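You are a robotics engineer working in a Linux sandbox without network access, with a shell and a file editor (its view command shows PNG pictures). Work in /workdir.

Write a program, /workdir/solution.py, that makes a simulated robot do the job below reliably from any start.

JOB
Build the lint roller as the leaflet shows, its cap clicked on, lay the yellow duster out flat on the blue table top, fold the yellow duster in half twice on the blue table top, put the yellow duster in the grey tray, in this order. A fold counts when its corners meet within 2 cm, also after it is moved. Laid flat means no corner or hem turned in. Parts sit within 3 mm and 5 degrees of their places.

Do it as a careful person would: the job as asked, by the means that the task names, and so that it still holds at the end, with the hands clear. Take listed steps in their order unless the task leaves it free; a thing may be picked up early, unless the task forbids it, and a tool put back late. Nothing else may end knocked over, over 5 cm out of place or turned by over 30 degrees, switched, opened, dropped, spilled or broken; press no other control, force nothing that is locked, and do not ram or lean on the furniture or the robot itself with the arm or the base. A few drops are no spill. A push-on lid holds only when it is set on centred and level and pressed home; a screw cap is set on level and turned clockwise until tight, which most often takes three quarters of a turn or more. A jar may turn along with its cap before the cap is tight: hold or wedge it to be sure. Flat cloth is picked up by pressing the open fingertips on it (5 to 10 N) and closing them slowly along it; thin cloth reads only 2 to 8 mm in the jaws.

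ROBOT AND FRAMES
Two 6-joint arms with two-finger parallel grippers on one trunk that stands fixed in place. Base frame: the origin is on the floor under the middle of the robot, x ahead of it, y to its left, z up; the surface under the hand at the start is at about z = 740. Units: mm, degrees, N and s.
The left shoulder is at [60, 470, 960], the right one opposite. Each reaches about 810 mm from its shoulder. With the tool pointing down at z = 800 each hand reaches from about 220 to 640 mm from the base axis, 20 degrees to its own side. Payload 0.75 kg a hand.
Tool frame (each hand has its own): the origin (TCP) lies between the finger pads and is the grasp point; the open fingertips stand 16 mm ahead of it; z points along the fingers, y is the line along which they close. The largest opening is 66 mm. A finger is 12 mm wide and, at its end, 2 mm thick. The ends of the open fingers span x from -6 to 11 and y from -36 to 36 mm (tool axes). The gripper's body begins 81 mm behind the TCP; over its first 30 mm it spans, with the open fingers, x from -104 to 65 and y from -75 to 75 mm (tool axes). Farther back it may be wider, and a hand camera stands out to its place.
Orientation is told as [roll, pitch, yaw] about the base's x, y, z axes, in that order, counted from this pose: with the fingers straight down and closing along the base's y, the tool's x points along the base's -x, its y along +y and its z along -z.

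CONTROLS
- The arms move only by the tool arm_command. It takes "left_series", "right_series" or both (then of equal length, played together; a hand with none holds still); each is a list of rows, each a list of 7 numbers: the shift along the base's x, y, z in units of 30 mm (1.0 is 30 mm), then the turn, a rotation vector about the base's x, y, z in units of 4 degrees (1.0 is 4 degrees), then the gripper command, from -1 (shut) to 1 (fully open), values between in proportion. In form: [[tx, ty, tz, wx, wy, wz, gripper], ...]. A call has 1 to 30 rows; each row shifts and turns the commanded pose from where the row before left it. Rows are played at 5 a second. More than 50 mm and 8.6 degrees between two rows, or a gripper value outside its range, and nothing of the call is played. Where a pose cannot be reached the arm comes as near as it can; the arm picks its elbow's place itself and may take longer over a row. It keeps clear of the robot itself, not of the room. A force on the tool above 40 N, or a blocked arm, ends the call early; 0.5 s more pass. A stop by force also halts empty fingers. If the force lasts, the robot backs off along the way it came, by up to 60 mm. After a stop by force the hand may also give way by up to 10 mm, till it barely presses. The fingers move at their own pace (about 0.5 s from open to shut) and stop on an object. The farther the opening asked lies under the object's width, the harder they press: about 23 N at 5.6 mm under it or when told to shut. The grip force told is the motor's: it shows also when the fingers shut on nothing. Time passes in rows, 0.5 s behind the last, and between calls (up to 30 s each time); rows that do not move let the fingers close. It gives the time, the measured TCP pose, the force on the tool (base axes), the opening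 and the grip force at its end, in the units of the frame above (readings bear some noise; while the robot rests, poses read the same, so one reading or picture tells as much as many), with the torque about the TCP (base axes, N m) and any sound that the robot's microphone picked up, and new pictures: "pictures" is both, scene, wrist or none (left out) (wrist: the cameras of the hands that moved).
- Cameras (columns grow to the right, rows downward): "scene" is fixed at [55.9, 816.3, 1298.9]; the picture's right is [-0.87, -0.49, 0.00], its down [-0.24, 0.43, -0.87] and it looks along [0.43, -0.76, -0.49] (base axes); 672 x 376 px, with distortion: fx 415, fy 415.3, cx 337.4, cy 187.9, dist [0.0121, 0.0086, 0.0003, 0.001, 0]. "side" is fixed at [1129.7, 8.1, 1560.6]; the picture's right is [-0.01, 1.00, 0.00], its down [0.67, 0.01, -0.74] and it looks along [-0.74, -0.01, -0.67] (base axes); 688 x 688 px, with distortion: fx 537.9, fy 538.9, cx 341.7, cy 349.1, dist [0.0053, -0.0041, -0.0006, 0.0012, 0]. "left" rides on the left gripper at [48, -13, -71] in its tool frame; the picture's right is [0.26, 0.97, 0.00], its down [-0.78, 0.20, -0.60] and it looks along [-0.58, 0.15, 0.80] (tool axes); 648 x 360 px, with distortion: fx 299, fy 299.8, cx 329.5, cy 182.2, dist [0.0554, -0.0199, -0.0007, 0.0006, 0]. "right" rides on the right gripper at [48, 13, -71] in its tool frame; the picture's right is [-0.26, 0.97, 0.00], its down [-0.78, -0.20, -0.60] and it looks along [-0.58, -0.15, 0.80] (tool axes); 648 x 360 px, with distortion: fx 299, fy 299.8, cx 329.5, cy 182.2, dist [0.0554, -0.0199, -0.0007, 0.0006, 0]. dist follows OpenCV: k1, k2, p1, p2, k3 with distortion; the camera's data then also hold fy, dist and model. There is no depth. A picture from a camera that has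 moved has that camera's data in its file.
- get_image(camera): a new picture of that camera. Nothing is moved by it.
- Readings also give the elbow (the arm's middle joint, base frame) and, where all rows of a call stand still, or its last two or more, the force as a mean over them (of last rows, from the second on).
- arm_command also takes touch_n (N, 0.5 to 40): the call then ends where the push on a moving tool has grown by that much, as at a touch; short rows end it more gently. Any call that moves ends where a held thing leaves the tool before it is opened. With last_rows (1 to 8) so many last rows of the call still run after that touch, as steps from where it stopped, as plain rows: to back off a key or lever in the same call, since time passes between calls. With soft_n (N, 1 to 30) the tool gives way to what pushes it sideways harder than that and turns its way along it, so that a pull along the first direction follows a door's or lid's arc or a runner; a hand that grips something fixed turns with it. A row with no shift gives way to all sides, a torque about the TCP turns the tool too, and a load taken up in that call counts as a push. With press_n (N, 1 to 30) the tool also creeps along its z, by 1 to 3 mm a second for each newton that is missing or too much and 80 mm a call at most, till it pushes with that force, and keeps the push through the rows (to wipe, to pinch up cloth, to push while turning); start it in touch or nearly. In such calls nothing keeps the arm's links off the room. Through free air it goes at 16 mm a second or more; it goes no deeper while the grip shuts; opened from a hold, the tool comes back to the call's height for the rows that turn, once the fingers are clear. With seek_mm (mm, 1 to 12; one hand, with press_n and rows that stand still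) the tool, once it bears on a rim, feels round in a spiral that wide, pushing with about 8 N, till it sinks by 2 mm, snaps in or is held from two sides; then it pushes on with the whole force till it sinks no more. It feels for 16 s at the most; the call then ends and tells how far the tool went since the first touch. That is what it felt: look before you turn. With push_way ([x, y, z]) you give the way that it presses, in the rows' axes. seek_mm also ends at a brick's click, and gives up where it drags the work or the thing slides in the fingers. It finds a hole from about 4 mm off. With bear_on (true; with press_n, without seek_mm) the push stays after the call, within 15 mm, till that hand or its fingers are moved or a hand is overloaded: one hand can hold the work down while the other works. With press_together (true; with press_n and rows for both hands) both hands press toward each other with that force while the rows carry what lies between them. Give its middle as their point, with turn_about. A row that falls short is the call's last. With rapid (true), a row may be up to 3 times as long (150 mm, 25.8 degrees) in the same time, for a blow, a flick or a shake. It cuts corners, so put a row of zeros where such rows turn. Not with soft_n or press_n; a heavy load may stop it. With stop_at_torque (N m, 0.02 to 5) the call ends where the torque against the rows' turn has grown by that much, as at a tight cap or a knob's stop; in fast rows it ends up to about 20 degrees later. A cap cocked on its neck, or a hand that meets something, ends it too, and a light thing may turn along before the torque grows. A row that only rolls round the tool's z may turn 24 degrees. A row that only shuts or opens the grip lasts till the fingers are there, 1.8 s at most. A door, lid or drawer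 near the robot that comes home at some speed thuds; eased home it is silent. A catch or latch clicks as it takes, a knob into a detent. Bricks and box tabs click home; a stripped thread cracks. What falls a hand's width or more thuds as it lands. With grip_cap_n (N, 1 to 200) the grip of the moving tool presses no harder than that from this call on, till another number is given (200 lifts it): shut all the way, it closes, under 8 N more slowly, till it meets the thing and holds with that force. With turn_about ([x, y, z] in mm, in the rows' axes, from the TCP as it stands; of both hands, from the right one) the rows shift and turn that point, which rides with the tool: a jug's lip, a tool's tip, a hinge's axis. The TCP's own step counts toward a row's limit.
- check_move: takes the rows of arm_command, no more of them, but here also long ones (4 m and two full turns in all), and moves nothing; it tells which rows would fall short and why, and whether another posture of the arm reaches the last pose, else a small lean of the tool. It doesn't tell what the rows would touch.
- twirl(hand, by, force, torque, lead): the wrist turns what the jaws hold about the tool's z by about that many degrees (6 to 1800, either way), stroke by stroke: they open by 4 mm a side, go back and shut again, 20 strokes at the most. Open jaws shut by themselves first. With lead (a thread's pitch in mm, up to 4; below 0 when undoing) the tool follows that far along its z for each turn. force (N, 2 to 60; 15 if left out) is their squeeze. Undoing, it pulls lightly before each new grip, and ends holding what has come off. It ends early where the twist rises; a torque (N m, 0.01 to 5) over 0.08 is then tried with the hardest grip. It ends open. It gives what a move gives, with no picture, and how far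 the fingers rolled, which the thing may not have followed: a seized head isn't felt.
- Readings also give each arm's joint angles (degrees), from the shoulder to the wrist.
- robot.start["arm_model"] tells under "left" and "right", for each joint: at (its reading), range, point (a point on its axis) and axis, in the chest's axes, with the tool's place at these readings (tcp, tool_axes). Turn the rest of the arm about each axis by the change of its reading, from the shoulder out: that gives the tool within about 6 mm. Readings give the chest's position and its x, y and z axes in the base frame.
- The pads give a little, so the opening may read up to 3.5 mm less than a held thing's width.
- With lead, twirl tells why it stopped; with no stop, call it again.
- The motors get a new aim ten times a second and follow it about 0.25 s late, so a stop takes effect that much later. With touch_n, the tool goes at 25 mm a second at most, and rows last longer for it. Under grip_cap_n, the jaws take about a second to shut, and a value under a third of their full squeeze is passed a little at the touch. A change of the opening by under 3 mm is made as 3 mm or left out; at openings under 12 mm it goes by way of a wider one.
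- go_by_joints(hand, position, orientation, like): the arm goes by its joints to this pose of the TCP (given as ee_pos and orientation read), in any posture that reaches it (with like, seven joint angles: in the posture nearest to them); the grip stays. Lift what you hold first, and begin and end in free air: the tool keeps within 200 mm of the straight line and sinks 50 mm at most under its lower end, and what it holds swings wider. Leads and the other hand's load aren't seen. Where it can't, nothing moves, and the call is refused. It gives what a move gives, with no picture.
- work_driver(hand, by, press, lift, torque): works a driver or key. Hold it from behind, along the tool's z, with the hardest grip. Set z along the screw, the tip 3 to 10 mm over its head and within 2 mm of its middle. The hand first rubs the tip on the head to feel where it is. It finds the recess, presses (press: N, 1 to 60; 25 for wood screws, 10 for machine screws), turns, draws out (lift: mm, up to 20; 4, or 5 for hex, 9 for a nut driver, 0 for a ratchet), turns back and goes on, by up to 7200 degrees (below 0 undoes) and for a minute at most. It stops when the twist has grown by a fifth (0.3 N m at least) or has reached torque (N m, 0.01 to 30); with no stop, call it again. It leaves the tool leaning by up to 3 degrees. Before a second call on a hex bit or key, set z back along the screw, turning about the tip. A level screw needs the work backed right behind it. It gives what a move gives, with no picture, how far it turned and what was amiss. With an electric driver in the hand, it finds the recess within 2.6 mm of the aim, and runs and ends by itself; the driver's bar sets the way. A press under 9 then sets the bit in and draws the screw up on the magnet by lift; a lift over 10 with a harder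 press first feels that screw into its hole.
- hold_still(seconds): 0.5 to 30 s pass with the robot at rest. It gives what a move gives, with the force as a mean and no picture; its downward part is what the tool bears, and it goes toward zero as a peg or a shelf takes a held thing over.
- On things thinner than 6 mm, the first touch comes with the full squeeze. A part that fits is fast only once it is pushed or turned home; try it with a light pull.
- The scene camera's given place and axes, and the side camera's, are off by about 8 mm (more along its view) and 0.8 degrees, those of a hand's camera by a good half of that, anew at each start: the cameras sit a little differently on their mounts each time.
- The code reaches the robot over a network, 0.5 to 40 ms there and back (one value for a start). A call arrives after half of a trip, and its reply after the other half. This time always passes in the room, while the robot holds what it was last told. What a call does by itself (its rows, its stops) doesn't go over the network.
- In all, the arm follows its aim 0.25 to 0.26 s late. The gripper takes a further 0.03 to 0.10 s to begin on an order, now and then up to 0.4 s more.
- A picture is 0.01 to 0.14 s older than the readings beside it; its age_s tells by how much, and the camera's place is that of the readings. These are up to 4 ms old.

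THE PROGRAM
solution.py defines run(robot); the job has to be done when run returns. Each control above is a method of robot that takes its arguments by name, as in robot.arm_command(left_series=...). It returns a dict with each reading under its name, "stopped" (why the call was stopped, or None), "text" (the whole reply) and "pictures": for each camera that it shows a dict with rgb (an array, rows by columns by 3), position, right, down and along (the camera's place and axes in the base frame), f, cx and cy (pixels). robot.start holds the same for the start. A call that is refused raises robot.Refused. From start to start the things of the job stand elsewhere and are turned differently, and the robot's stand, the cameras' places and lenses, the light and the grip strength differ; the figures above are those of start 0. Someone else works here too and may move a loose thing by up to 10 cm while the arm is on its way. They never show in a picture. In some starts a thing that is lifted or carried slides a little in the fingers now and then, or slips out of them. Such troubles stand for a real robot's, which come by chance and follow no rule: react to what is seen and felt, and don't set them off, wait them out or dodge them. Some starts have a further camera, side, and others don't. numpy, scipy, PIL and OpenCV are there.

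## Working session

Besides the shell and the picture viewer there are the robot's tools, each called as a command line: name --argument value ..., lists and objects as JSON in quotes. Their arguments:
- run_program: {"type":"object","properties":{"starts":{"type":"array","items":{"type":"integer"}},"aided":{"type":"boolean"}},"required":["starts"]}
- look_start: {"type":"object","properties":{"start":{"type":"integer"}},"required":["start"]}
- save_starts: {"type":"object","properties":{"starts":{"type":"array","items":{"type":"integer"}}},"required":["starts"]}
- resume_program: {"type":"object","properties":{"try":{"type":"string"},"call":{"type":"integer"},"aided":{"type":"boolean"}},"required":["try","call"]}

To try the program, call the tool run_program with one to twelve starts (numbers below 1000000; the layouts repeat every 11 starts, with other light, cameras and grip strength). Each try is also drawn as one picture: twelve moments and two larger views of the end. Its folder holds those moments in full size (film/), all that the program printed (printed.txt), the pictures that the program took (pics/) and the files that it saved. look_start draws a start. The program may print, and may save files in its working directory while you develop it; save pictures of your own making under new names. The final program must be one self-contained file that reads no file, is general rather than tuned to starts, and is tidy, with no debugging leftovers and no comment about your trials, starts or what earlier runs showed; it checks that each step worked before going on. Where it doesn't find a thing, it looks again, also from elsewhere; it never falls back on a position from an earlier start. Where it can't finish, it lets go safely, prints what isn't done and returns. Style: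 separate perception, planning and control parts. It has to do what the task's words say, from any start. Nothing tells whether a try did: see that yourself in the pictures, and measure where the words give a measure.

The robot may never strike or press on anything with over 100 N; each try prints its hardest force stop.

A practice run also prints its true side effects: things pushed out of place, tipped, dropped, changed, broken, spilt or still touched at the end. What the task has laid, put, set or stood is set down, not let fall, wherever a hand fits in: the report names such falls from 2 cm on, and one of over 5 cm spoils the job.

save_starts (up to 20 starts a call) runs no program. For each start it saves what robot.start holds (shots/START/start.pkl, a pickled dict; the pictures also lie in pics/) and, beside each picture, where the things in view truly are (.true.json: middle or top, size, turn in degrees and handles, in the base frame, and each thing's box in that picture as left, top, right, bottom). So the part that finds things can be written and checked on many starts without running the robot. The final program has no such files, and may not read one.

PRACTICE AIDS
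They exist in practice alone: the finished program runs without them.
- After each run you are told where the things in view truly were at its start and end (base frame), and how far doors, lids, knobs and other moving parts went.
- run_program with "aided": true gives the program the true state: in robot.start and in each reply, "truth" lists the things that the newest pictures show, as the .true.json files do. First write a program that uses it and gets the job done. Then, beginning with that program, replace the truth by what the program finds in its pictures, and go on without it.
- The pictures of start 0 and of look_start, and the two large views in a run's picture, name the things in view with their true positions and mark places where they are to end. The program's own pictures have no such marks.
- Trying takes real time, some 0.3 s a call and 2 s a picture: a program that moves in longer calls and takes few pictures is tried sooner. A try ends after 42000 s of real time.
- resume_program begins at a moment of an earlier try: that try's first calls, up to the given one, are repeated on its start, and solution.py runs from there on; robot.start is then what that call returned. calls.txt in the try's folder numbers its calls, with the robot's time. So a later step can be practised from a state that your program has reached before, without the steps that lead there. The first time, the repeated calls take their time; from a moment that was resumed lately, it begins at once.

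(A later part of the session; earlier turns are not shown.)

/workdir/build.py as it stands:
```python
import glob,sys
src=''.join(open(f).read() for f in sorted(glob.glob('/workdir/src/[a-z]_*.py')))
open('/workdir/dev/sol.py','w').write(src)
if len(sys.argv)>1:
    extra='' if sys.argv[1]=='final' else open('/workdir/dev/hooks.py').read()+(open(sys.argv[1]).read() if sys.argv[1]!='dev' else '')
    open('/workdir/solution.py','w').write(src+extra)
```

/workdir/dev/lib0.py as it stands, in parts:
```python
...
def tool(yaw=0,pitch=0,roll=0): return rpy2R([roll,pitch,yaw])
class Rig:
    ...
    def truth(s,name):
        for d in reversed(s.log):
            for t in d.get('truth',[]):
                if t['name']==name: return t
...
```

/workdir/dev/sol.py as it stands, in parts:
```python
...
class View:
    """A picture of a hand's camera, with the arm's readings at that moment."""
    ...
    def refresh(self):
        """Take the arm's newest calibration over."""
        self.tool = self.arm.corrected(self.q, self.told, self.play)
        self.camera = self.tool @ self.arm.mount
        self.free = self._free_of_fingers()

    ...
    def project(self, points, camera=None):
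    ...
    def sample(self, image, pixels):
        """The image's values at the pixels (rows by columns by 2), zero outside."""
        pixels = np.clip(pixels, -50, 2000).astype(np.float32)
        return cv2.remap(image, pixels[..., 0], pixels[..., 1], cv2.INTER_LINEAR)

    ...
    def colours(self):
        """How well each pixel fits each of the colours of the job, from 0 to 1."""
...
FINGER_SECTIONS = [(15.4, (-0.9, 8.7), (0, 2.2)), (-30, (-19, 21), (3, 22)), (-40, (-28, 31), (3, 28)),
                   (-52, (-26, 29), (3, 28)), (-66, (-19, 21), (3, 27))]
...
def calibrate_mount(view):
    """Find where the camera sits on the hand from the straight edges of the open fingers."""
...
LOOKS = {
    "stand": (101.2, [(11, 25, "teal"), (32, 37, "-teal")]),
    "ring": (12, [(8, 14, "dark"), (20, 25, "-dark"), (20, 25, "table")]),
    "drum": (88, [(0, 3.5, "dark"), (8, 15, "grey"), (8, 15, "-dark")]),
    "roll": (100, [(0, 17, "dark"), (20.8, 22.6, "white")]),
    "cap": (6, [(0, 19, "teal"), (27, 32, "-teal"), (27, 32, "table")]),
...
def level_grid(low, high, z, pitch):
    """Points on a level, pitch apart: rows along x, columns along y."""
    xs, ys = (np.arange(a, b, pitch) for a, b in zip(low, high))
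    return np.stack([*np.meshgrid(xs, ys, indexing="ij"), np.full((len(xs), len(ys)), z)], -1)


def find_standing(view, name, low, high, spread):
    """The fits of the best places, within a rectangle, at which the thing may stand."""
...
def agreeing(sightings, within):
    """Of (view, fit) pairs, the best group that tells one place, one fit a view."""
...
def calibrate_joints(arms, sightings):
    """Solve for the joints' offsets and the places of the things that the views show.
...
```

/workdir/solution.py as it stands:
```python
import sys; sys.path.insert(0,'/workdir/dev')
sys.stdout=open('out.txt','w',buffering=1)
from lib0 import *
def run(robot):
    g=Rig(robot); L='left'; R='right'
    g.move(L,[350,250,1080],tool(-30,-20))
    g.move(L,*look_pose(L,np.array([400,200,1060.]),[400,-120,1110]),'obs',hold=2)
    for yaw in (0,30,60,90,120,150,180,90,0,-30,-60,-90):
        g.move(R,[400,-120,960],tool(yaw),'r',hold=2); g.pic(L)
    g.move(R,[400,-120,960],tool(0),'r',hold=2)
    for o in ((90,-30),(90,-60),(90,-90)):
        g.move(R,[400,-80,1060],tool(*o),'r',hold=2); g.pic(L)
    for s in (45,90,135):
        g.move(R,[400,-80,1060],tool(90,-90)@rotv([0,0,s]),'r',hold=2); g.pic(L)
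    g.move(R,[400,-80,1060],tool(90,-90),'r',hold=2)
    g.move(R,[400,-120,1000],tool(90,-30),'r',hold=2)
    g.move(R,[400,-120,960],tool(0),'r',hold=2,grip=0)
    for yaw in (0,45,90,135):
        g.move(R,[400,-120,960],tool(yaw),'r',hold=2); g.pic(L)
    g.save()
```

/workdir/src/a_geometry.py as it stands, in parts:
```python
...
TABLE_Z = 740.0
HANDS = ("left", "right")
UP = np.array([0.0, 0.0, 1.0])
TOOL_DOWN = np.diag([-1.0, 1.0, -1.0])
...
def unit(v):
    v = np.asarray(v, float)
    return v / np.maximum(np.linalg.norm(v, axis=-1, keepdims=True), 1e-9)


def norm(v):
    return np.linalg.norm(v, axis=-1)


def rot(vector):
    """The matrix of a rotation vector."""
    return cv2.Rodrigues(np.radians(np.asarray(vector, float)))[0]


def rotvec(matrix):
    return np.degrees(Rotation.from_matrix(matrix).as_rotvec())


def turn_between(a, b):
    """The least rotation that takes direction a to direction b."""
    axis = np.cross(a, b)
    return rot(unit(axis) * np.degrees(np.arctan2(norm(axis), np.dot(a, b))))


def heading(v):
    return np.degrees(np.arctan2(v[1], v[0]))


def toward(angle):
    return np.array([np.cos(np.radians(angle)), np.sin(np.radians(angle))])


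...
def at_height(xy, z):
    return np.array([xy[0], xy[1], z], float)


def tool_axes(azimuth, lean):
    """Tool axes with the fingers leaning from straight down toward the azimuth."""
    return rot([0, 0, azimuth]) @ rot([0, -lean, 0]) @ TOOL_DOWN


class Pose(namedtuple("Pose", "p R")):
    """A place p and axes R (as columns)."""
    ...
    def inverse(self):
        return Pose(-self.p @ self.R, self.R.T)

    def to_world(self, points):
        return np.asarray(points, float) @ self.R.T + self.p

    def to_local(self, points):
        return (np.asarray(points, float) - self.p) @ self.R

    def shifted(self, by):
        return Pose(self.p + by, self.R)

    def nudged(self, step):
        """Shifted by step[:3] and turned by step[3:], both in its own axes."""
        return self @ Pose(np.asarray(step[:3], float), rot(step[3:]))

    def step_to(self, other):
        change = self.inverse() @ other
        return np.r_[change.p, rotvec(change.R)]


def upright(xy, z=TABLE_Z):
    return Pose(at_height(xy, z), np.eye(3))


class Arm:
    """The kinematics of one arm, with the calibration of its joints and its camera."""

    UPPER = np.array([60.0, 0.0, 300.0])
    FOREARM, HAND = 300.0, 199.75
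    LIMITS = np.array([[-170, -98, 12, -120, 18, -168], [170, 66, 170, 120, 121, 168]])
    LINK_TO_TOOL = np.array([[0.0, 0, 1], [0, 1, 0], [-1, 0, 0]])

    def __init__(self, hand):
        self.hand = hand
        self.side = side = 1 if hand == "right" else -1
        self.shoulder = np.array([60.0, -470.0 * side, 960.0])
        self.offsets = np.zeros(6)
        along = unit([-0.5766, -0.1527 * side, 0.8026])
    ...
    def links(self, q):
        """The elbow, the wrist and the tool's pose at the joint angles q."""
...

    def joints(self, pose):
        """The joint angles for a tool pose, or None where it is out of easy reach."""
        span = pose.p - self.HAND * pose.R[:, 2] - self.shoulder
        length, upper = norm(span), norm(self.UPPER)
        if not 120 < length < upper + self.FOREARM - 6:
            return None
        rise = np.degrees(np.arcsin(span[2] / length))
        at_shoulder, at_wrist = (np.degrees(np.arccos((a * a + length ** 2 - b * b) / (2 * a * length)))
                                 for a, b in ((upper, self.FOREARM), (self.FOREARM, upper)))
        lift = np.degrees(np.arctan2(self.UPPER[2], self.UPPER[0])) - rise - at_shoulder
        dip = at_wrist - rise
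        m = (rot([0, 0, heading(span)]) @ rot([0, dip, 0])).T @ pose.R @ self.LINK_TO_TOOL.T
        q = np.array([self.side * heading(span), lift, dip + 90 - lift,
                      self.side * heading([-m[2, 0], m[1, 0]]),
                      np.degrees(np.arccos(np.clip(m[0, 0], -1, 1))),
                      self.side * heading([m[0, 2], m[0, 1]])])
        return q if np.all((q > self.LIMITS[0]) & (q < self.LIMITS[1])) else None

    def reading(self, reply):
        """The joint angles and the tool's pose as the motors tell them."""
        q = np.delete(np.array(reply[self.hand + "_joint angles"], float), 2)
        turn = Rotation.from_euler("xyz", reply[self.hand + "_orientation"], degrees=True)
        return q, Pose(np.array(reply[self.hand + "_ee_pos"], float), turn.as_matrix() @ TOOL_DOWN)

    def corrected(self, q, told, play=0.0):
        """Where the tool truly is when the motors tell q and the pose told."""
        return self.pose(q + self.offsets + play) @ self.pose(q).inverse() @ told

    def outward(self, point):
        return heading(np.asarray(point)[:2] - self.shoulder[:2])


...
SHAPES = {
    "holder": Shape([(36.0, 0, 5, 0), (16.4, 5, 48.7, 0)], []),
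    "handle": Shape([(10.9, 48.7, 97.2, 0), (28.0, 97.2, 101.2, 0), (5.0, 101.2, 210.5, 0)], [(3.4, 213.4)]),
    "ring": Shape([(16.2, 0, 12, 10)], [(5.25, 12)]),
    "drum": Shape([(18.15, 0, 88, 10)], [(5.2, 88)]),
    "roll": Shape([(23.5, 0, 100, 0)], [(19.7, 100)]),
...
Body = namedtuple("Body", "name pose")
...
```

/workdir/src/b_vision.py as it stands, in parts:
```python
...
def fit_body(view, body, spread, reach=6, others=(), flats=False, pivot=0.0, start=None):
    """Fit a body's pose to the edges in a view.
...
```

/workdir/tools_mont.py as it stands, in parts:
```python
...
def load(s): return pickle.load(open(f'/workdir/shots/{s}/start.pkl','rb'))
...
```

View /workdir/view/m.png

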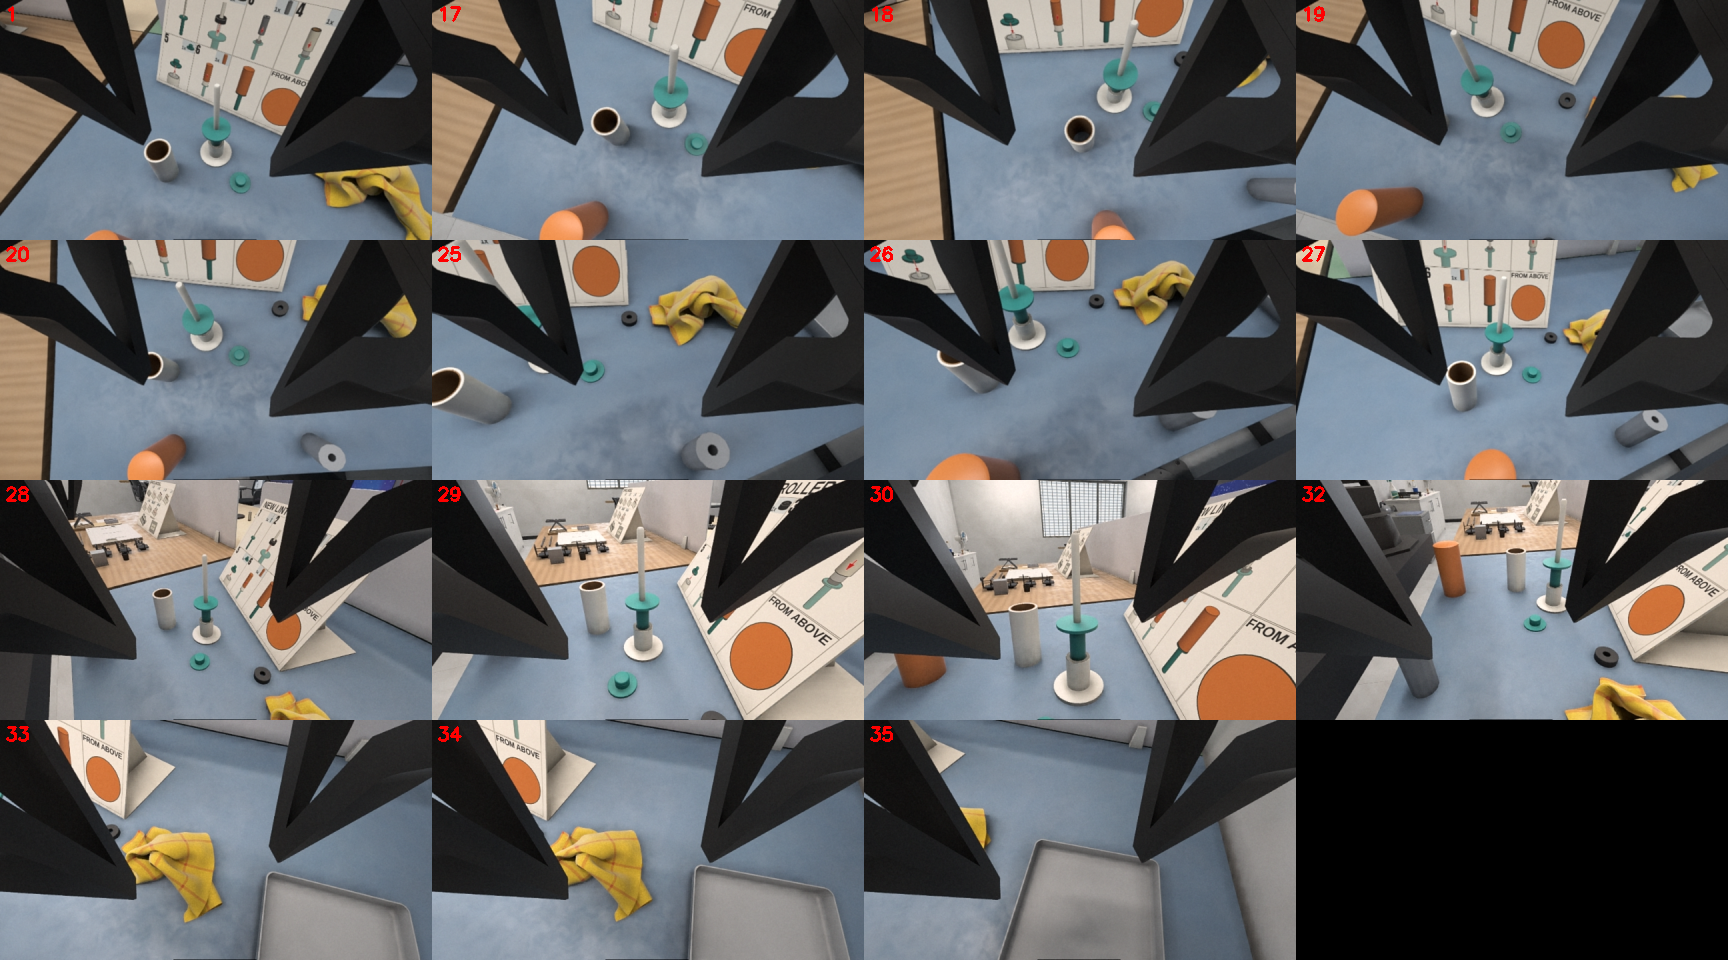

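```bash
cd /workdir && python3 - <<'E'
import re
s=open('src/a_geometry.py').read()
s=s.replace('''    def joints(self, pose):
        """The joint angles for a tool pose, or None where it is out of easy reach."""
        span = pose.p - self.HAND * pose.R[:, 2] - self.shoulder
        length, upper = norm(span), norm(self.UPPER)
        if not 120 < length < upper + self.FOREARM - 6:
            return None
        rise = np.degrees(np.arcsin(span[2] / length))
''','''    def joints(self, pose):
        """The joint angles for a tool pose, with the arm stretched where it is too far."""
        span = pose.p - self.HAND * pose.R[:, 2] - self.shoulder
        upper = norm(self.UPPER)
        length = np.clip(norm(span), 20, upper + self.FOREARM - 1e-6)
        rise = np.degrees(np.arcsin(unit(span)[2]))
''')
s=s.replace('''        q = np.array([self.side * heading(span), lift, dip + 90 - lift,
                      self.side * heading([-m[2, 0], m[1, 0]]),
                      np.degrees(np.arccos(np.clip(m[0, 0], -1, 1))),
                      self.side * heading([m[0, 2], m[0, 1]])])
        return q if np.all((q > self.LIMITS[0]) & (q < self.LIMITS[1])) else None
''','''        return np.array([self.side * heading(span), lift, dip + 90 - lift,
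                         self.side * heading([-m[2, 0], m[1, 0]]),
                         np.degrees(np.arccos(np.clip(m[0, 0], -1, 1))),
                         self.side * heading([m[0, 2], m[0, 1]])])

    def leeway(self, pose):
        """How far the joints are from their limits at a tool pose; below zero it is out of reach."""
        q = self.joints(pose) - self.offsets
        return min((q - self.LIMITS[0]).min(), (self.LIMITS[1] - q).min())
''')
s=s.replace('[[-170, -98, 12, -120, 18, -168]','[[-170, -98, 22, -120, 18, -168]')
s=s.replace('''    def outward(self, point):''','''    def as_told(self, pose):
        """What the motors tell when the tool truly is at the pose."""
        return self.pose(self.joints(pose) - self.offsets)

    def outward(self, point):''')
s=s.replace('''def upright(xy''','''def between(a, b, share):
    """The pose that lies by that share along the straight way from pose a to pose b."""
    return a.nudged(share * a.step_to(b))


def upright(xy''')
open('src/a_geometry.py','w').write(s)
E
cat > src/c_scene.py <<'E'


# ======================================================================================
# Perception: the things on the table
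# ======================================================================================

PARTS_AREA = (180, -250), (700, 560)
LEAFLET_SIZE = (195, 420, 265)
LEAFLET_LEAN = 36
TRAY_SIZE, TRAY_RIM, TRAY_FLOOR = 250, 770.0, 744.0


def find_parts(views, name, low, high, spread=(4, 4, 3, 1.5, 1.5, 1)):
    """The (view, fit) pairs that agree on where a standing thing is."""
    sightings = [(view, fit) for view in views for fit in find_standing(view, name, low, high, spread)
                 if fit.quality > 0.45]
    group = agreeing(sightings, 4.5 * spread[0])
    return group if any(fit.quality > 0.6 for _, fit in group) else []


def contrast_map(views, colour, grid):
    """From 1 where the views show the colour at the grid's points to -1 where they show the table."""
    total, count = np.zeros(grid.shape[:2], np.float32), 0.5
    for view in views:
        pixels = view.project(grid)
        total += view.sample((view.colours[colour] - view.colours["table"]) * view.free, pixels)
        count = count + view.sample(view.free.astype(np.float32), pixels)
    return total / count


def find_patch(views, colour, low, high, z, inside, around, turns):
    """The pose at which a rectangle shows a colour and the rest of a larger one shows the table.

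    The rectangles are (lowest x, highest x, half the width in y) in the pose's own frame.
    """
    pitch = 4.0
    grid = level_grid(low, high, z, pitch)
    contrast = contrast_map(views, colour, grid)
    offsets = np.moveaxis(np.mgrid[-62:63, -62:63], 0, -1) * pitch
    best = 0.45, None
    for turn in turns:
        x, y = offsets @ toward(turn), np.abs(offsets @ toward(turn + 90))
        core, whole = ((x > a) & (x < b) & (y < c) for a, b, c in (inside, around))
        kernel = core / core.sum() - (whole & ~core) / (whole & ~core).sum()
        score = cv2.filter2D(contrast, -1, kernel.astype(np.float32), borderType=cv2.BORDER_CONSTANT)
        if score.max() > best[0]:
            best = score.max(), Pose(grid.reshape(-1, 3)[score.argmax()], rot([0, 0, turn]))
    return best[1]


def find_leaflet(views):
    """The middle of the foot of the leaflet's face, with x pointing away from the robot."""
    half = LEAFLET_SIZE[1] / 2
    return find_patch(views, "white", (380, -250), (850, 750), TABLE_Z,
                      (0, 30, half), (-30, 30, half + 20), range(-30, 31, 2))


def find_tray(views):
    """The middle of the tray at the height of its rim."""
    half = TRAY_SIZE / 2
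    return find_patch(views, "grey", (150, -750), (750, -50), TRAY_RIM,
                      (-half, half, half), (-half - 25, half + 25, half + 25), range(-44, 45, 2))
E
cat > src/e_planning.py <<'E'


# ======================================================================================
# Planning: room to move, routes and grasps
# ======================================================================================

def box_points(*spans, pitch=9.0):
    """Points on the faces of a box."""
    axes = [np.linspace(a, b, int(np.ceil((b - a) / pitch)) + 1) for a, b in spans]
    points = np.stack(np.meshgrid(*axes), -1).reshape(-1, 3)
    return points[np.any((points == points.min(0)) | (points == points.max(0)), 1)]


# The gripper's rail, back plate, bracket, front block, motor and wrist in the tool frame.
GRIPPER_POINTS = np.vstack([box_points(*spans) for spans in (
    ((-17, 17), (-75, 75), (-100, -76)), ((-35, 33), (-75, 75), (-101, -98)), ((-38, -20), (-13, 13), (-135, -87)),
    ((-115, -58), (-24, 24), (-138, -97)), ((-35, 15), (-22, 22), (-135, -100)), ((-33, 33), (-33, 33), (-225, -135)))])


def finger_points(opening):
    sections = np.array([[[x, side * (opening / 2 + y), z] for side in (-1, 1) for x in (*xs, np.mean(xs)) for y in ys]
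                         for z, xs, ys in FINGER_SECTIONS])
    return np.vstack([np.linspace(a, b, 6).reshape(-1, 3) for a, b in zip(sections, sections[1:])])


def housing_points(arm):
    """The gripper without its fingers, in the tool frame."""
    return np.vstack([GRIPPER_POINTS, box_points((43, 66), (-11, 11), (-95, -73)) + [0, 13 * arm.side, 0]])


def body_points(body):
    return body.pose.to_world([at_height(radius * toward(angle), z)
                               for radius, bottom, top, _ in SHAPES[body.name].prisms
                               for z in np.linspace(bottom, top, int((top - bottom) / 10) + 2)
                               for angle in range(0, 360, 20)])


def distance_to(body, points):
    local = body.pose.to_local(points)
    from_axis, distances = norm(local[:, :2]), []
    for radius, bottom, top, _ in SHAPES[body.name].prisms:
        gaps = np.column_stack([from_axis - radius, np.maximum(bottom - local[:, 2], local[:, 2] - top)])
        distances.append(norm(np.maximum(gaps, 0)) + np.minimum(gaps.max(1), 0))
    return np.min(distances, 0)


class Scene:
    """What is known to stand on the table."""

    def __init__(self):
        self.bodies = {}
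        self.leaflet = self.tray = None

    def distance(self, points, skip=()):
        """How far each point is from the nearest obstacle other than the table."""
        x, _, z = points.T
        distances = [np.maximum.reduce([x - 177, z - 835, 780 - z])]
        distances += [distance_to(body, points) for name, body in self.bodies.items() if name not in skip]
        if self.leaflet is not None:
            x, y, z = self.leaflet.to_local(points).T
            cos, sin = toward(LEAFLET_LEAN)
            distances.append(np.maximum.reduce([z * sin - x * cos, x - LEAFLET_SIZE[0],
                                                np.abs(y) - LEAFLET_SIZE[1] / 2, z - LEAFLET_SIZE[2]]))
        if self.tray is not None and "tray" not in skip:
            x, y, z = self.tray.to_local(points).T
            distances.append(np.maximum(np.maximum(np.abs(x), np.abs(y)) - TRAY_SIZE / 2, z))
        return np.min(distances, 0)

    def room(self, arm, pose, points, skip=()):
        """The least room around the arm at a pose; points are the hand's, in the tool frame."""
        elbow, wrist, _ = arm.links(arm.joints(pose))
        points = pose.to_world(points)
        return min(self.distance(points, skip).min(), points[:, 2].min() - TABLE_Z + 20,
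                   self.distance(np.linspace(elbow, wrist, 12), skip).min() - 40)


def hand_points(arm, opening, held=None):
    """Points all over the hand and the body that it holds, in the tool frame."""
    return np.vstack([housing_points(arm), finger_points(opening)] + ([body_points(held)] if held else []))


def straight(start, goal, pace=40.0, turn=7.0):
    """The poses along the straight way to a goal, one for each row."""
    step = start.step_to(goal)
    count = int(np.ceil(max(norm(step[:3]) / pace, norm(step[3:]) / turn, 1e-3)))
    return [between(start, goal, share) for share in np.arange(1, count + 1) / count]


def by_joints(arm, start, goal, pace=40.0):
    """The poses along an even turn of all joints to a goal, one for each row."""
    first, last = arm.joints(start), arm.joints(goal)
    fine = [arm.pose(q) for q in np.linspace(first, last, 9)]
    steps = np.array([a.step_to(b) for a, b in zip(fine, fine[1:])])
    count = int(np.ceil(8 * max(norm(steps[:, :3]).max() / pace, norm(steps[:, 3:]).max() / 7.5, 1e-3)))
    return [arm.pose(q) for q in np.linspace(first, last, count + 1)[1:]]


def raised(arm, pose, z):
    """A pose straight above the given one, at the height z or as near to it as the arm gets."""
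    for height in np.arange(z, pose.p[2], -15.0):
        higher = Pose(at_height(pose.p, height), pose.R)
        if arm.leeway(higher) > 0:
            return higher
    return pose


def plan_route(scene, arm, start, goal, points, pace=40.0):
    """The lowest way between two poses that keeps clear of things, or else the clearest one."""
    wanted = min(30, *(scene.room(arm, pose, points) - 3 for pose in (start, goal)))
    best = -np.inf, None
    for z in (0, 860, 920, 980, 1030, 1080, 1130):
        first, last = raised(arm, start, z), raised(arm, goal, z)
        middle = by_joints(arm, first, last, pace)
        path = (straight(start, first, pace) if first is not start else []) + middle
        path += straight(last, goal, pace) if last is not goal else []
        checked = [start] + path
        checked += [between(a, b, 0.5) for a, b in zip(checked, path)]
        room = min(scene.room(arm, pose, points) for pose in checked)
        room = min(room - wanted, *(scene.room(arm, pose, points) - 25 for pose in middle[2:-2]), np.inf)
        if room >= 0:
            return path
        best = max(best, (room, path), key=lambda pair: pair[0])
    return best[1]
E
cat > src/f_control.py <<'E'


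# ======================================================================================
# Control
# ======================================================================================

OPEN, SHUT = 66.0, 0.0


class Rig:
    """Moves the hands to true poses and takes their pictures.

    Every move starts from where the tool is read to be, so the joints' lag never adds up.
    """

    def __init__(self, robot):
        self.robot, self.reply = robot, robot.start
        self.arms = {hand: Arm(hand) for hand in HANDS}
        self.openings = {hand: OPEN if self.width(hand) > 60 else SHUT for hand in HANDS}
        self.held = dict.fromkeys(HANDS)
        self.scene = Scene()

    def pose(self, hand):
        return self.arms[hand].corrected(*self.arms[hand].reading(self.reply))

    def width(self, hand):
        return self.reply[hand + "_grip_width"]

    def force(self, hand):
        return np.array(self.reply.get(hand + "_mean force", self.reply[hand + "_force"]))

    def _rows(self, hand, path, count, opening):
        told = [self.arms[hand].as_told(pose) for pose in [self.pose(hand)] + list(path)]
        told += told[-1:] * (count - len(path))
        first, last = np.broadcast_to(self.openings[hand] if opening is None else opening, 2)
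        self.openings[hand] = last
        return [[*map(float, np.r_[(b.p - a.p) / 30, rotvec(b.R @ a.R.T) / 4, width / 33 - 1])]
                for a, b, width in zip(told, told[1:], np.linspace(first, last, count))]

    def play(self, paths, rest=1, opening=None, **options):
        """Lead the hands along their paths, one pose a row. Returns why it was stopped, if it was.

        opening is what the fingers go to: one width, or one for the first and one for the last row.
        """
        count = max(map(len, paths.values())) + rest
        rows = {hand: self._rows(hand, path, count, opening) for hand, path in paths.items()}
        for first in range(0, count, 30):
            series = {hand + "_series": part[first:first + 30] for hand, part in rows.items()}
            self.reply = self.robot.arm_command(**series, **options)
            if self.reply["stopped"]:
                break
        return self.reply["stopped"]

    def move(self, hand, goal, pace=40.0, **options):
        return self.play({hand: straight(self.pose(hand), goal, pace)}, **options)

    def shift(self, hand, by, **options):
        return self.move(hand, self.pose(hand).shifted(by), **options)

    def grip(self, hand, opening, rest=2, **options):
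        return self.play({hand: []}, rest, opening, **options)

    def travel(self, hand, goal, **options):
        """Go to a pose that may be far off, clear of the things on the table."""
        arm, held = self.arms[hand], self.held[hand]
        points = hand_points(arm, self.width(hand), held)
        path = plan_route(self.scene, arm, self.pose(hand), goal, points, 30.0 if held else 45.0)
        return self.play({hand: path}, **options)

    def settle(self, hand, goal, within=1.0, tries=8):
        """Take up the joints' friction until the tool is at the goal."""
        for _ in range(tries):
            step = self.pose(hand).step_to(goal)
            if norm(step[:3]) < within and norm(step[3:]) < within:
                return
            self.move(hand, goal, rest=0)

    def look(self, hand):
        """A picture of the hand's camera, once the arm is at rest."""
        self.play({hand: []}, pictures="wrist")
        return View(self.arms[hand], self.reply["pictures"][hand], self.reply)
E
cat > src/g_survey.py <<'E'


# ======================================================================================
# The job: looking round
# ======================================================================================

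def looking(x, y, z, azimuth, lean):
    return Pose(np.array([x, y, z], float), tool_axes(azimuth, lean))


PARKED = {"left": looking(300, 470, 1080, 0, 0), "right": looking(300, -440, 1080, 0, 0)}
PART_VIEWS = {
    "left": [looking(330, 240, 1080, 0, 0), looking(370, 160, 1060, -10, -20), looking(330, 60, 1060, -50, -10),
             looking(370, 120, 1050, 55, -5), looking(370, 290, 1070, 0, -24), looking(380, 400, 1060, -25, -20),
             looking(430, 420, 1050, -95, 0), looking(280, 360, 1040, -15, 12)],
    "right": [looking(340, 0, 1050, 75, 15), looking(430, 30, 1020, 100, 15), looking(300, -20, 1010, 95, 5),
              looking(330, -60, 1060, 30, 5)],
}
TRAY_VIEWS = [looking(380, -300, 1080, 0, -15), looking(380, -420, 1080, 0, -20), looking(400, -280, 1070, -70, -10)]
SECOND_VIEWS = [looking(450, 330, 1060, 0, -15), looking(430, 130, 1050, -30, 0), looking(330, 330, 1050, -100, -15),
                looking(330, 150, 1050, 70, -15), looking(380, 0, 1040, -60, -5)]


def tour(rig, hand, poses):
    views = []
    for pose in poses:
        rig.travel(hand, pose)
        views.append(rig.look(hand))
    return views


def survey(rig):
    """Calibrate the arms and their cameras, and find everything on the table."""
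    scene = rig.scene
    tray_views = tour(rig, "right", TRAY_VIEWS)
    views = tour(rig, "left", PART_VIEWS["left"])
    rig.travel("left", PARKED["left"])
    views += tour(rig, "right", PART_VIEWS["right"])
    rig.travel("right", PARKED["right"])
    for arm in rig.arms.values():
        if not any(calibrate_mount(view) for view in tray_views + views if view.arm is arm):
            print(f"The {arm.hand} camera keeps its nominal place: the fingers don't show well.")
    for view in tray_views + views:
        view.refresh()
    sightings = {name: find_parts(views, name, *PARTS_AREA, spread=(10, 10, 10, 3, 3, 1)) for name in LOOKS}
    if min(map(len, sightings.values())) < 2:
        views += tour(rig, "left", SECOND_VIEWS)
        sightings = {name: find_parts(views, name, *PARTS_AREA, spread=(10, 10, 10, 3, 3, 1)) for name in LOOKS}
    scene.bodies = calibrate_joints(rig.arms.values(), {name: pairs for name, pairs in sightings.items() if pairs})
    for view in tray_views + views:
        view.refresh()
    scene.leaflet, scene.tray = find_leaflet(views), find_tray(tray_views)
E
cat > dev/hooks.py <<'E'


# ---------------- development hooks (never in the final file) ----------------
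import sys, pickle, time, traceback, os
np.set_printoptions(suppress=True, linewidth=200, precision=1)
NAMES={'lint roller handle':'stand','bearing ring':'ring','roller drum':'drum','fresh lint roll':'roll','roller end cap':'cap','roller cover':'cover','yellow duster':'duster','grey tray':'tray','leaflet':'leaflet'}
class Spy:
    def __init__(s, robot):
        s.r=robot; s.start=robot.start; s.Refused=robot.Refused; s.log=[]; s.truth={}; s.n=0; s.t0=time.time(); s.keep('start',{},robot.start)
    def keep(s,name,kw,r):
        d={k:v for k,v in r.items() if k!='text'}; d['call']=name; d['n']=s.n; d['kw']=kw
        f=sys._getframe(2); tags=[]
        while f and f.f_code.co_name!='run': tags.append(f.f_code.co_name); f=f.f_back
        d['tag']='/'.join(tags[::-1])
        if RIG[0] is not None: d['arms']={h:(a.offsets.copy(),tuple(a.mount)) for h,a in RIG[0].arms.items()}
        s.log.append(d)
        for t in r.get('truth',[]):
            if t['name'] in NAMES: s.truth[NAMES[t['name']]]=t
        if r.get('stopped') or r.get('sound'): print(f'  [{s.n}] {d["tag"]} stop:',r.get('stopped'),'| sound:',r.get('sound'))
    def __getattr__(s,name):
        def call(**kw):
            r=getattr(s.r,name)(**kw); s.n+=1; s.keep(name,kw,r); return r
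        return call
RIG=[None]; SPY=[None]
def note(*a): print(f'[{SPY[0].n}] t={RIG[0].reply["time_s"]:.0f} rt={time.time()-SPY[0].t0:.0f}',*a)
def plain(x):
    if isinstance(x,Body): return ('B',x.name,tuple(x.pose))
    if isinstance(x,Pose): return ('P',tuple(x))
    return x
def unplain(x):
    if isinstance(x,tuple) and isinstance(x[0],str): return Body(x[1],Pose(*x[2])) if x[0]=='B' else Pose(*x[1])
    return x
def checkpoint(rig,name):
    st=dict(n=SPY[0].n,arms={h:(a.offsets,tuple(a.mount)) for h,a in rig.arms.items()},openings=dict(rig.openings),held={h:plain(b) for h,b in rig.held.items()},
            bodies={n:plain(b) for n,b in rig.scene.bodies.items()},leaflet=plain(rig.scene.leaflet),tray=plain(rig.scene.tray))
    pickle.dump(st,open(f'ck_{name}.pkl','wb')); note('checkpoint',name)
def restore(rig,path):
    st=pickle.load(open(path,'rb'))
    for h,(o,m) in st['arms'].items(): rig.arms[h].offsets=o; rig.arms[h].mount=Pose(*m)
    rig.openings=st['openings']; rig.held={h:unplain(b) for h,b in st['held'].items()}
    rig.scene.bodies={n:unplain(b) for n,b in st['bodies'].items()}; rig.scene.leaflet=unplain(st['leaflet']); rig.scene.tray=unplain(st['tray'])
    SPY[0].n=st['n']
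def run(robot):
    sys.stdout=open('out.txt','w',buffering=1)
    spy=SPY[0]=Spy(robot); rig=RIG[0]=Rig(spy)
    try: main(rig,spy)
    except Exception: traceback.print_exc(file=sys.stdout)
    pickle.dump(spy.log,open('log.pkl','wb'))
E
cat > dev/x_survey.py <<'E'
def main(rig,spy):
    survey(rig); checkpoint(rig,'survey')
    for n,b in rig.scene.bodies.items(): print(n,b.pose.p[:2]-spy.truth[n]['centre'][:2],end='; ')
    print()
    for h,a in rig.arms.items(): print(h,a.offsets,a.mount.p)
    for n in ('leaflet','tray'):
        p=getattr(rig.scene,n); t=spy.truth[n]
        print(n,None if p is None else (p.p,round(heading(p.R[:,0])),p.to_local(t['centre'])),t['yaw']+90)
E
python3 build.py dev/x_survey.py && cd dev && python3 - <<'E'
from sol import *
np.set_printoptions(suppress=True,precision=0)
for h,ps in list(PART_VIEWS.items())+[('right',TRAY_VIEWS),('left',SECOND_VIEWS),('left',[PARKED['left']]),('right',[PARKED['right']])]:
    a=Arm(h)
    for p in ps: print(h,p.p,a.joints(p),round(a.leeway(p)))
E
```

```text
left [ 330.  240. 1080.] [40. -1. 87. -0. 94. 40.] 27
left [ 370.  160. 1060.] [ 40.  30.  49.  11. 118.  34.] 3
left [ 330.   60. 1060.] [ 56.  44.  22.   1. 124.   7.] -3
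left [ 370.  120. 1050.] [ 46.  21.  63.   5.  95. 102.] 26
left [ 370.  290. 1070.] [ 25.  14.  73.  11. 115.  27.] 6
left [ 380.  400. 1060.] [ 15.   7.  84.  -4. 109. -11.] 12
left [ 430.  420. 1050.] [  8.   3.  89.  -0.  89. -87.] 32
left [ 280.  360. 1040.] [ 29. -29. 122.  -3.  75.  14.] 46
right [ 340.    0. 1050.] [ 58.  30.  50.   4.  86. -17.] 28
right [ 430.   30. 1020.] [ 50.  55.  11.  12. 103. -46.] -11
right [ 300.  -20. 1010.] [ 61.  28.  59.   3.  89. -34.] 32
right [ 330.  -60. 1060.] [58. 25. 55. -2. 95. 27.] 26
right [ 380. -300. 1080.] [ 25.  10.  75.   7. 109.  26.] 12
right [ 380. -420. 1080.] [  7.   6.  81.   3. 113.   8.] 8
right [ 400. -280. 1070.] [24.  5. 83. 10. 92. 94.] 29
left [ 450.  330. 1060.] [ 18.  21.  62.   5. 111.  19.] 10
left [ 430.  130. 1050.] [ 43.  32.  45.  -0. 103.  13.] 18
left [ 330.  330. 1050.] [ 36.  -7. 101. -13.  92. -64.] 29
left [ 330.  150. 1050.] [ 43.   7.  85.  14.  83. 112.] 38
left [ 380.    0. 1040.] [ 56.  53.  11.  -0. 120.  -4.] -11
left [ 300.  470. 1080.] [ -0. -22. 109.  -0.  94.  -0.] 27
right [ 300. -440. 1080.] [  7. -22. 108.   0.  94.   7.] 27
```

```bash
cd /workdir && sed -i 's/looking(330, 60, 1060, -50, -10)/looking(320, 100, 1040, -50, -8)/; s/looking(430, 30, 1020, 100, 15)/looking(410, 0, 1010, 95, 18)/; s/looking(380, 0, 1040, -60, -5)/looking(350, 60, 1030, -60, 0)/; s/looking(370, 160, 1060, -10, -20)/looking(370, 170, 1050, -10, -19)/' src/g_survey.py && python3 build.py dev/x_survey.py && cd dev && python3 - <<'E'
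from sol import *
for h,ps in list(PART_VIEWS.items())+[('left',SECOND_VIEWS)]:
    print([round(Arm(h).leeway(p)) for p in ps])
E
```

```text
[27, 7, 17, 26, 6, 12, 32, 46]
[28, 14, 32, 26]
[10, 18, 29, 38, 23]
```

run_program --starts '[0,1,2,3]' --aided true

```text
start 0: the program ran to its end; ended at 49 s after 32 calls; force stops 0; side effects: none; picture: runs/007_start0/film.png
truly, at the start (base frame, mm): roller drum middle [359.0, 143.0, 784.0], turned 127.0 degrees; bearing ring middle [234.0, 122.0, 746.0], turned 3.0 degrees; fresh lint roll middle [332.0, 284.0, 790.0], turned -126.0 degrees; roller cover middle [460.0, 396.0, 802.0], turned -13.0 degrees; roller end cap middle [259.0, 361.0, 749.0], turned 2.0 degrees; yellow duster middle [444.0, -84.0, 762.0], its own corners [[485.0, 10.0, 771.0], [437.0, -81.0, 741.0], [375.0, -159.0, 743.0], [514.0, -82.0, 759.0]], 18% lying open; blue table top top [560.0, -45.0, 740.0], turned -90.0 degrees; tray top [390.0, -390.0, 744.0], turned -90.0 degrees; lint roller handle middle [490.0, 225.0, 849.0], turned -90.0 degrees; grey tray middle [390.0, -390.0, 755.0], turned -90.0 degrees; leaflet middle [701.0, 298.0, 873.0], turned -74.0 degrees
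truly, at the end (base frame, mm): roller drum middle [359.0, 143.0, 784.0], turned 127.0 degrees; bearing ring middle [234.0, 122.0, 746.0], turned 3.0 degrees; fresh lint roll middle [332.0, 284.0, 790.0], turned -126.0 degrees; roller cover middle [460.0, 396.0, 802.0], turned -13.0 degrees; roller end cap middle [259.0, 361.0, 749.0], turned 2.0 degrees; yellow duster middle [444.0, -84.0, 762.0], its own corners [[485.0, 10.0, 771.0], [437.0, -81.0, 741.0], [375.0, -159.0, 743.0], [514.0, -82.0, 759.0]], 18% lying open; blue table top top [560.0, -45.0, 740.0], turned -90.0 degrees; tray top [390.0, -390.0, 744.0], turned -90.0 degrees; grey tray middle [390.0, -390.0, 755.0], turned -90.0 degrees; lint roller handle middle [490.0, 225.0, 849.0], turned -90.0 degrees

start 1: the program ran to its end; ended at 49 s after 32 calls; force stops 0; side effects: none; picture: runs/007_start1/film.png
truly, at the start (base frame, mm): roller drum middle [360.0, 122.0, 784.0], turned -81.0 degrees; bearing ring middle [511.0, 365.0, 746.0], turned 53.0 degrees; fresh lint roll middle [301.0, 260.0, 790.0], turned 88.0 degrees; roller cover middle [377.0, 196.0, 802.0], turned 178.0 degrees; roller end cap middle [418.0, 327.0, 749.0], turned 86.0 degrees; yellow duster middle [536.0, -24.0, 763.0], its own corners [[595.0, 71.0, 746.0], [526.0, -4.0, 741.0], [431.0, -62.0, 741.0], [600.0, -45.0, 761.0]], 18% lying open; tray top [440.0, -340.0, 744.0], turned -90.0 degrees; lint roller handle middle [540.0, 275.0, 849.0], turned -90.0 degrees; grey tray middle [440.0, -340.0, 755.0], turned -90.0 degrees
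truly, at the end (base frame, mm): roller drum middle [360.0, 122.0, 784.0], turned -81.0 degrees; bearing ring middle [511.0, 365.0, 746.0], turned 53.0 degrees; fresh lint roll middle [301.0, 260.0, 790.0], turned 88.0 degrees; roller cover middle [377.0, 196.0, 802.0], turned 178.0 degrees; roller end cap middle [418.0, 327.0, 749.0], turned 86.0 degrees; yellow duster middle [536.0, -24.0, 763.0], its own corners [[595.0, 71.0, 746.0], [526.0, -4.0, 741.0], [431.0, -62.0, 741.0], [600.0, -45.0, 761.0]], 18% lying open; tray top [440.0, -340.0, 744.0], turned -90.0 degrees; grey tray middle [440.0, -340.0, 755.0], turned -90.0 degrees; lint roller handle middle [540.0, 275.0, 849.0], turned -90.0 degrees

start 2: the program ran to its end; ended at 50 s after 32 calls; force stops 0; side effects: none; picture: runs/007_start2/film.png
truly, at the start (base frame, mm): roller drum middle [417.0, 47.0, 784.0], turned 107.0 degrees; bearing ring middle [592.0, 145.0, 746.0], turned -58.0 degrees; fresh lint roll middle [532.0, 341.0, 790.0], turned 6.0 degrees; roller cover middle [389.0, 171.0, 802.0], turned 59.0 degrees; roller end cap middle [491.0, 131.0, 749.0], turned -148.0 degrees; yellow duster middle [489.0, -119.0, 763.0], its own corners [[559.0, -13.0, 761.0], [481.0, -103.0, 741.0], [383.0, -135.0, 741.0], [559.0, -143.0, 760.0]], 20% lying open; blue table top top [610.0, -45.0, 740.0], turned -90.0 degrees; tray top [440.0, -390.0, 744.0], turned -90.0 degrees; lint roller handle middle [540.0, 225.0, 849.0], turned -90.0 degrees
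truly, at the end (base frame, mm): roller drum middle [417.0, 47.0, 784.0], turned 107.0 degrees; bearing ring middle [592.0, 145.0, 746.0], turned -58.0 degrees; fresh lint roll middle [532.0, 341.0, 790.0], turned 6.0 degrees; roller cover middle [389.0, 171.0, 802.0], turned 59.0 degrees; roller end cap middle [491.0, 131.0, 749.0], turned -148.0 degrees; yellow duster middle [489.0, -119.0, 763.0], its own corners [[559.0, -13.0, 761.0], [481.0, -103.0, 741.0], [383.0, -135.0, 741.0], [559.0, -143.0, 760.0]], 20% lying open; blue table top top [610.0, -45.0, 740.0], turned -90.0 degrees; tray top [440.0, -390.0, 744.0], turned -90.0 degrees; grey tray middle [440.0, -390.0, 755.0], turned -90.0 degrees; lint roller handle middle [540.0, 225.0, 849.0], turned -90.0 degrees

start 3: the program ran to its end; ended at 48 s after 32 calls; force stops 0; side effects: none; picture: runs/007_start3/film.png
truly, at the start (base frame, mm): roller drum middle [322.0, 169.0, 784.0], turned -48.0 degrees; bearing ring middle [306.0, 338.0, 746.0], turned -147.0 degrees; fresh lint roll middle [402.0, 222.0, 790.0], turned 15.0 degrees; roller cover middle [610.0, 371.0, 802.0], turned -35.0 degrees; roller end cap middle [212.0, 192.0, 749.0], turned 137.0 degrees; yellow duster middle [517.0, -117.0, 762.0], its own corners [[605.0, -31.0, 768.0], [506.0, -91.0, 741.0], [398.0, -151.0, 741.0], [585.0, -128.0, 768.0]], 20% lying open; blue table top top [560.0, -45.0, 740.0], turned -90.0 degrees; tray top [390.0, -390.0, 744.0], turned -90.0 degrees; lint roller handle middle [490.0, 225.0, 849.0], turned -90.0 degrees; grey tray middle [390.0, -390.0, 755.0], turned -90.0 degrees
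truly, at the end (base frame, mm): roller drum middle [322.0, 169.0, 784.0], turned -48.0 degrees; bearing ring middle [306.0, 338.0, 746.0], turned -147.0 degrees; fresh lint roll middle [402.0, 222.0, 790.0], turned 15.0 degrees; roller cover middle [610.0, 371.0, 802.0], turned -35.0 degrees; roller end cap middle [212.0, 192.0, 749.0], turned 137.0 degrees; yellow duster middle [517.0, -117.0, 762.0], its own corners [[605.0, -31.0, 768.0], [506.0, -91.0, 741.0], [398.0, -151.0, 741.0], [585.0, -128.0, 768.0]], 20% lying open; blue table top top [560.0, -45.0, 740.0], turned -90.0 degrees; tray top [390.0, -390.0, 744.0], turned -90.0 degrees; grey tray middle [390.0, -390.0, 755.0], turned -90.0 degrees; lint roller handle middle [490.0, 225.0, 849.0], turned -90.0 degrees
```

```bash
cd /workdir; cat runs/007_start*/out.txt
```

```text
[32] t=49 rt=46 checkpoint survey
stand [-2.5  0.4]; ring [-2.7 -0. ]; drum [-3.  -0.4]; roll [-2.9  0.3]; cap [-3.4  0.2]; cover [-3.3  0.8]; 
left [-0.3  0.  -0.2  0.6  1.2 -1.9] [ 46.3 -14.2 -75. ]
right [-1.1 -0.5  0.4  2.4  0.9  3.1] [ 55.2  14.5 -73.4]
leaflet (array([608., 274., 740.]), 16, array([ 96. ,  -2.6, 133. ])) 16.0
tray (array([ 386., -386.,  770.]), 0, array([  4.,  -4., -15.])) 0.0
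[32] t=49 rt=46 checkpoint survey
stand [-4.7  2.3]; ring [-4.8  2.3]; drum [-5.5  1.9]; roll [-5.8  2.9]; cap [-5.7  1.5]; cover [-5.7  2.3]; 
left [ 0.1 -0.   0.1 -0.8  1.6 -0.7] [ 43.9 -13.4 -71.3]
right [-1.2 -0.6  0.2  3.9  1.4 -2.7] [ 46.7  17.2 -74.3]
leaflet (array([656., 314., 740.]), 10, array([ 95.9,  -8.8, 133. ])) 11.0
tray (array([ 434., -338.,  770.]), 0, array([  6.,  -2., -15.])) 0.0
[32] t=50 rt=47 checkpoint survey
stand [ 3.4 -4. ]; ring [ 1.9 -5.3]; drum [-0.2 -2.8]; roll [ 5.  -3.7]; cap [ 1.2 -3.8]; cover [ 1.9 -2.3]; 
left [ 1.6  0.2 -0.2 -3.  -1.7 -3.9] [ 52.8 -14.3 -76.9]
right [-0.2 -0.1 -0.3 -0.3  0.9  3.7] [ 43.7  15.4 -72.8]
leaflet (array([648., 354., 740.]), -2, array([ 86.8,   8. , 133. ])) -2.0
tray (array([ 438., -390.,  770.]), 0, array([  2.,   0., -15.])) 0.0
[32] t=48 rt=47 checkpoint survey
stand [-1.4 -4.7]; ring [-1.1 -3. ]; drum [-2.3 -3.7]; roll [-1.5 -3.8]; cap [-2.2 -2.7]; cover [ 0.2 -5.4]; 
left [ 0.   0.1 -0.3  1.4  0.1 -3.7] [ 41.7 -12.3 -68.1]
right [-0.7  0.   0.1 -0.2  2.1 -0.7] [ 45.9  10.9 -67.9]
leaflet (array([672., 302., 740.]), -2, array([ 91.7,   9.2, 133. ])) -1.0
tray (array([ 382., -394.,  770.]), 0, array([  8.,   4., -15.])) 0.0
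```

```bash
cd /workdir && cat >> src/e_planning.py <<'E'


# How a part is held: the tool's point that its axis runs through, that point's height on the
# part, the most that the fingers may press, and the height of the part's seat on the stand.
Hold = namedtuple("Hold", "point height squeeze seat")
HOLDS = {
    "ring": Hold((4, 0, 12), 7.0, 200, 101.2),
    "drum": Hold((2, 0, 4), 40.0, 200, 113.2),
    "roll": Hold((2, 0, 4), 45.0, 12, 101.2),
    "cap": Hold((4, 0, 12), 11.5, 200, 201.2),
    "cover": Hold((2, 0, 6), 55.0, 15, 101.2),
}
BACK_OFF = 75.0


def holding(body, azimuth, lean):
    """The tool's pose that holds an upright part."""
    hold, axes = HOLDS[body.name], tool_axes(azimuth, lean)
    return Pose(body.pose.p + hold.height * UP - axes @ hold.point, axes)


def backed_off(pose, by=BACK_OFF):
    return pose.shifted(-by * pose.R[:, 2])


def rate(scene, arm, poses, points, skip):
    """How well a row of poses suits the arm; below zero it doesn't."""
    leeway = min(arm.leeway(pose) for pose in poses)
    if leeway < 0:
        return leeway - 100
    room = min(scene.room(arm, pose, points, skip) for pose in poses) - 4
    return room if room < 0 else min(room, 16) + 0.3 * min(leeway, 20) - 0.03 * abs(arm.joints(poses[0])[3]) + 4


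def plan_grasp(scene, arm, body, leans):
    """The best pose in which to take a standing part, with its rating."""
    points, options = hand_points(arm, OPEN), []
    for lean, azimuth in product(leans, np.arange(-120, 121, 8) + arm.outward(body.pose.p)):
        grasp = holding(body, azimuth, lean)
        poses = [grasp, backed_off(grasp, BACK_OFF / 2), backed_off(grasp), grasp.shifted(70 * UP), grasp.shifted(140 * UP)]
        options.append((rate(scene, arm, poses, points, [body.name]) - 0.1 * abs(lean - leans[0]), grasp))
    return max(options, key=lambda option: option[0])


def carrying(held, place, azimuth):
    """The tool's pose that brings a held body to a place, with the fingers toward the azimuth."""
    axes = turn_between(held.pose.R[:, 2], -np.array([0, 0, 1.0]))
    axes = TOOL_DOWN @ axes
    axes = turn_between(UP, place.R[:, 2]) @ rot([0, 0, azimuth + 90 - heading(axes[:, 1])]) @ axes
    return Pose(place.p - axes @ held.pose.p, axes)


def plan_placing(scene, arm, held, place, rise, skip):
    """The best azimuth at which to lower a held body from a height onto its place."""
    points, options = hand_points(arm, OPEN), []
    for azimuth in np.arange(-96, 97, 8) + arm.outward(place.p):
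        last = carrying(held, place, azimuth)
        poses = [last, backed_off(last), last.shifted(rise / 2 * UP), last.shifted(rise * UP)]
        options.append((rate(scene, arm, poses, points, skip), azimuth))
    return max(options)
E
sed -i 's/^OPEN, SHUT = 66.0, 0.0$//' src/f_control.py && sed -i 's/^HANDS = ("left", "right")$/HANDS = ("left", "right")\nOPEN, SHUT = 66.0, 0.0/' src/a_geometry.py
cat > src/h_roller.py <<'E'


# ======================================================================================
# The job: the lint roller
# ======================================================================================

BUILDER = "left"


def others_than(scene, *names):
    return [body for name, body in scene.bodies.items() if name not in names]


def sight(rig, view, name, within=30.0):
    """A standing part as the view shows it near its known place, or None."""
    place = rig.scene.bodies[name].pose.p[:2]
    fits = find_standing(view, name, place - within, place + within, (3, 3, 2, 1, 1, 1))
    fits = [fit_body(view, fit.body, (2, 2, 1.5, 0.5, 0.5, 1), 3, others_than(rig.scene, name)) for fit in fits]
    fits = [fit for fit in fits if fit.quality > 0.55]
    return Body(name, Pose(max(fits, key=lambda fit: fit.quality).body.pose.p, np.eye(3))) if fits else None
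E
cat > dev/x_pick.py <<'E'
def main(rig,spy):
    import glob
    restore(rig,'/workdir/runs/007_start0/ck_survey.pkl')
    h='left'; arm=rig.arms[h]; sc=rig.scene
    name='ring'
    score,g=plan_grasp(sc,arm,sc.bodies[name],(38,32,45)); note(score,g.p,heading(g.R[:,2]),arm.joints(g))
    rig.travel(h,backed_off(g)); v=rig.look(h)
    b=sight(rig,v,name); note('sight',b.pose.p-sc.bodies[name].pose.p)
    g=g.shifted(b.pose.p-sc.bodies[name].pose.p); sc.bodies[name]=b
    rig.move(h,backed_off(g,20),pace=20); note(rig.pose(h).p-backed_off(g,20).p)
    for d in (12,6,2,0,0):
        rig.move(h,backed_off(g,d),rest=0); note(d,rig.pose(h).p-backed_off(g,d).p,rig.pose(h).step_to(g)[3:],rig.force(h))
    v=rig.look(h); b=sight(rig,v,name); note('sight',b and b.pose.p-sc.bodies[name].pose.p)
    rig.grip(h,40); rig.grip(h,(36,20),rest=4); rig.grip(h,SHUT); note(rig.width(h),rig.pose(h).p-g.p)
    v=rig.look(h)
    rig.held[h]=held=Body(name,rig.pose(h).inverse()@sc.bodies.pop(name).pose)
    rig.shift(h,60*UP,pace=15); v=rig.look(h)
    f=fit_body(v,Body(name,v.tool@held.pose),(3,3,3,5,5,1),8); note(f.quality,(v.tool@held.pose).step_to(f.body.pose))
    seat=sc.bodies['stand'].pose.shifted(HOLDS[name].seat*UP)
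    s,az=plan_placing(sc,arm,held,seat,140,['stand']); note(s,az)
    top=carrying(held,seat.shifted(130*UP),az)
    rig.travel(h,top.shifted(-90*np.r_[toward(az),0])); v=rig.look(h)
    rig.move(h,top.shifted(-45*np.r_[toward(az),0])); v=rig.look(h)
    rig.move(h,top); v=rig.look(h)
    checkpoint(rig,'hover')
E
python3 build.py dev/x_pick.py
```

```text
(no output)
```

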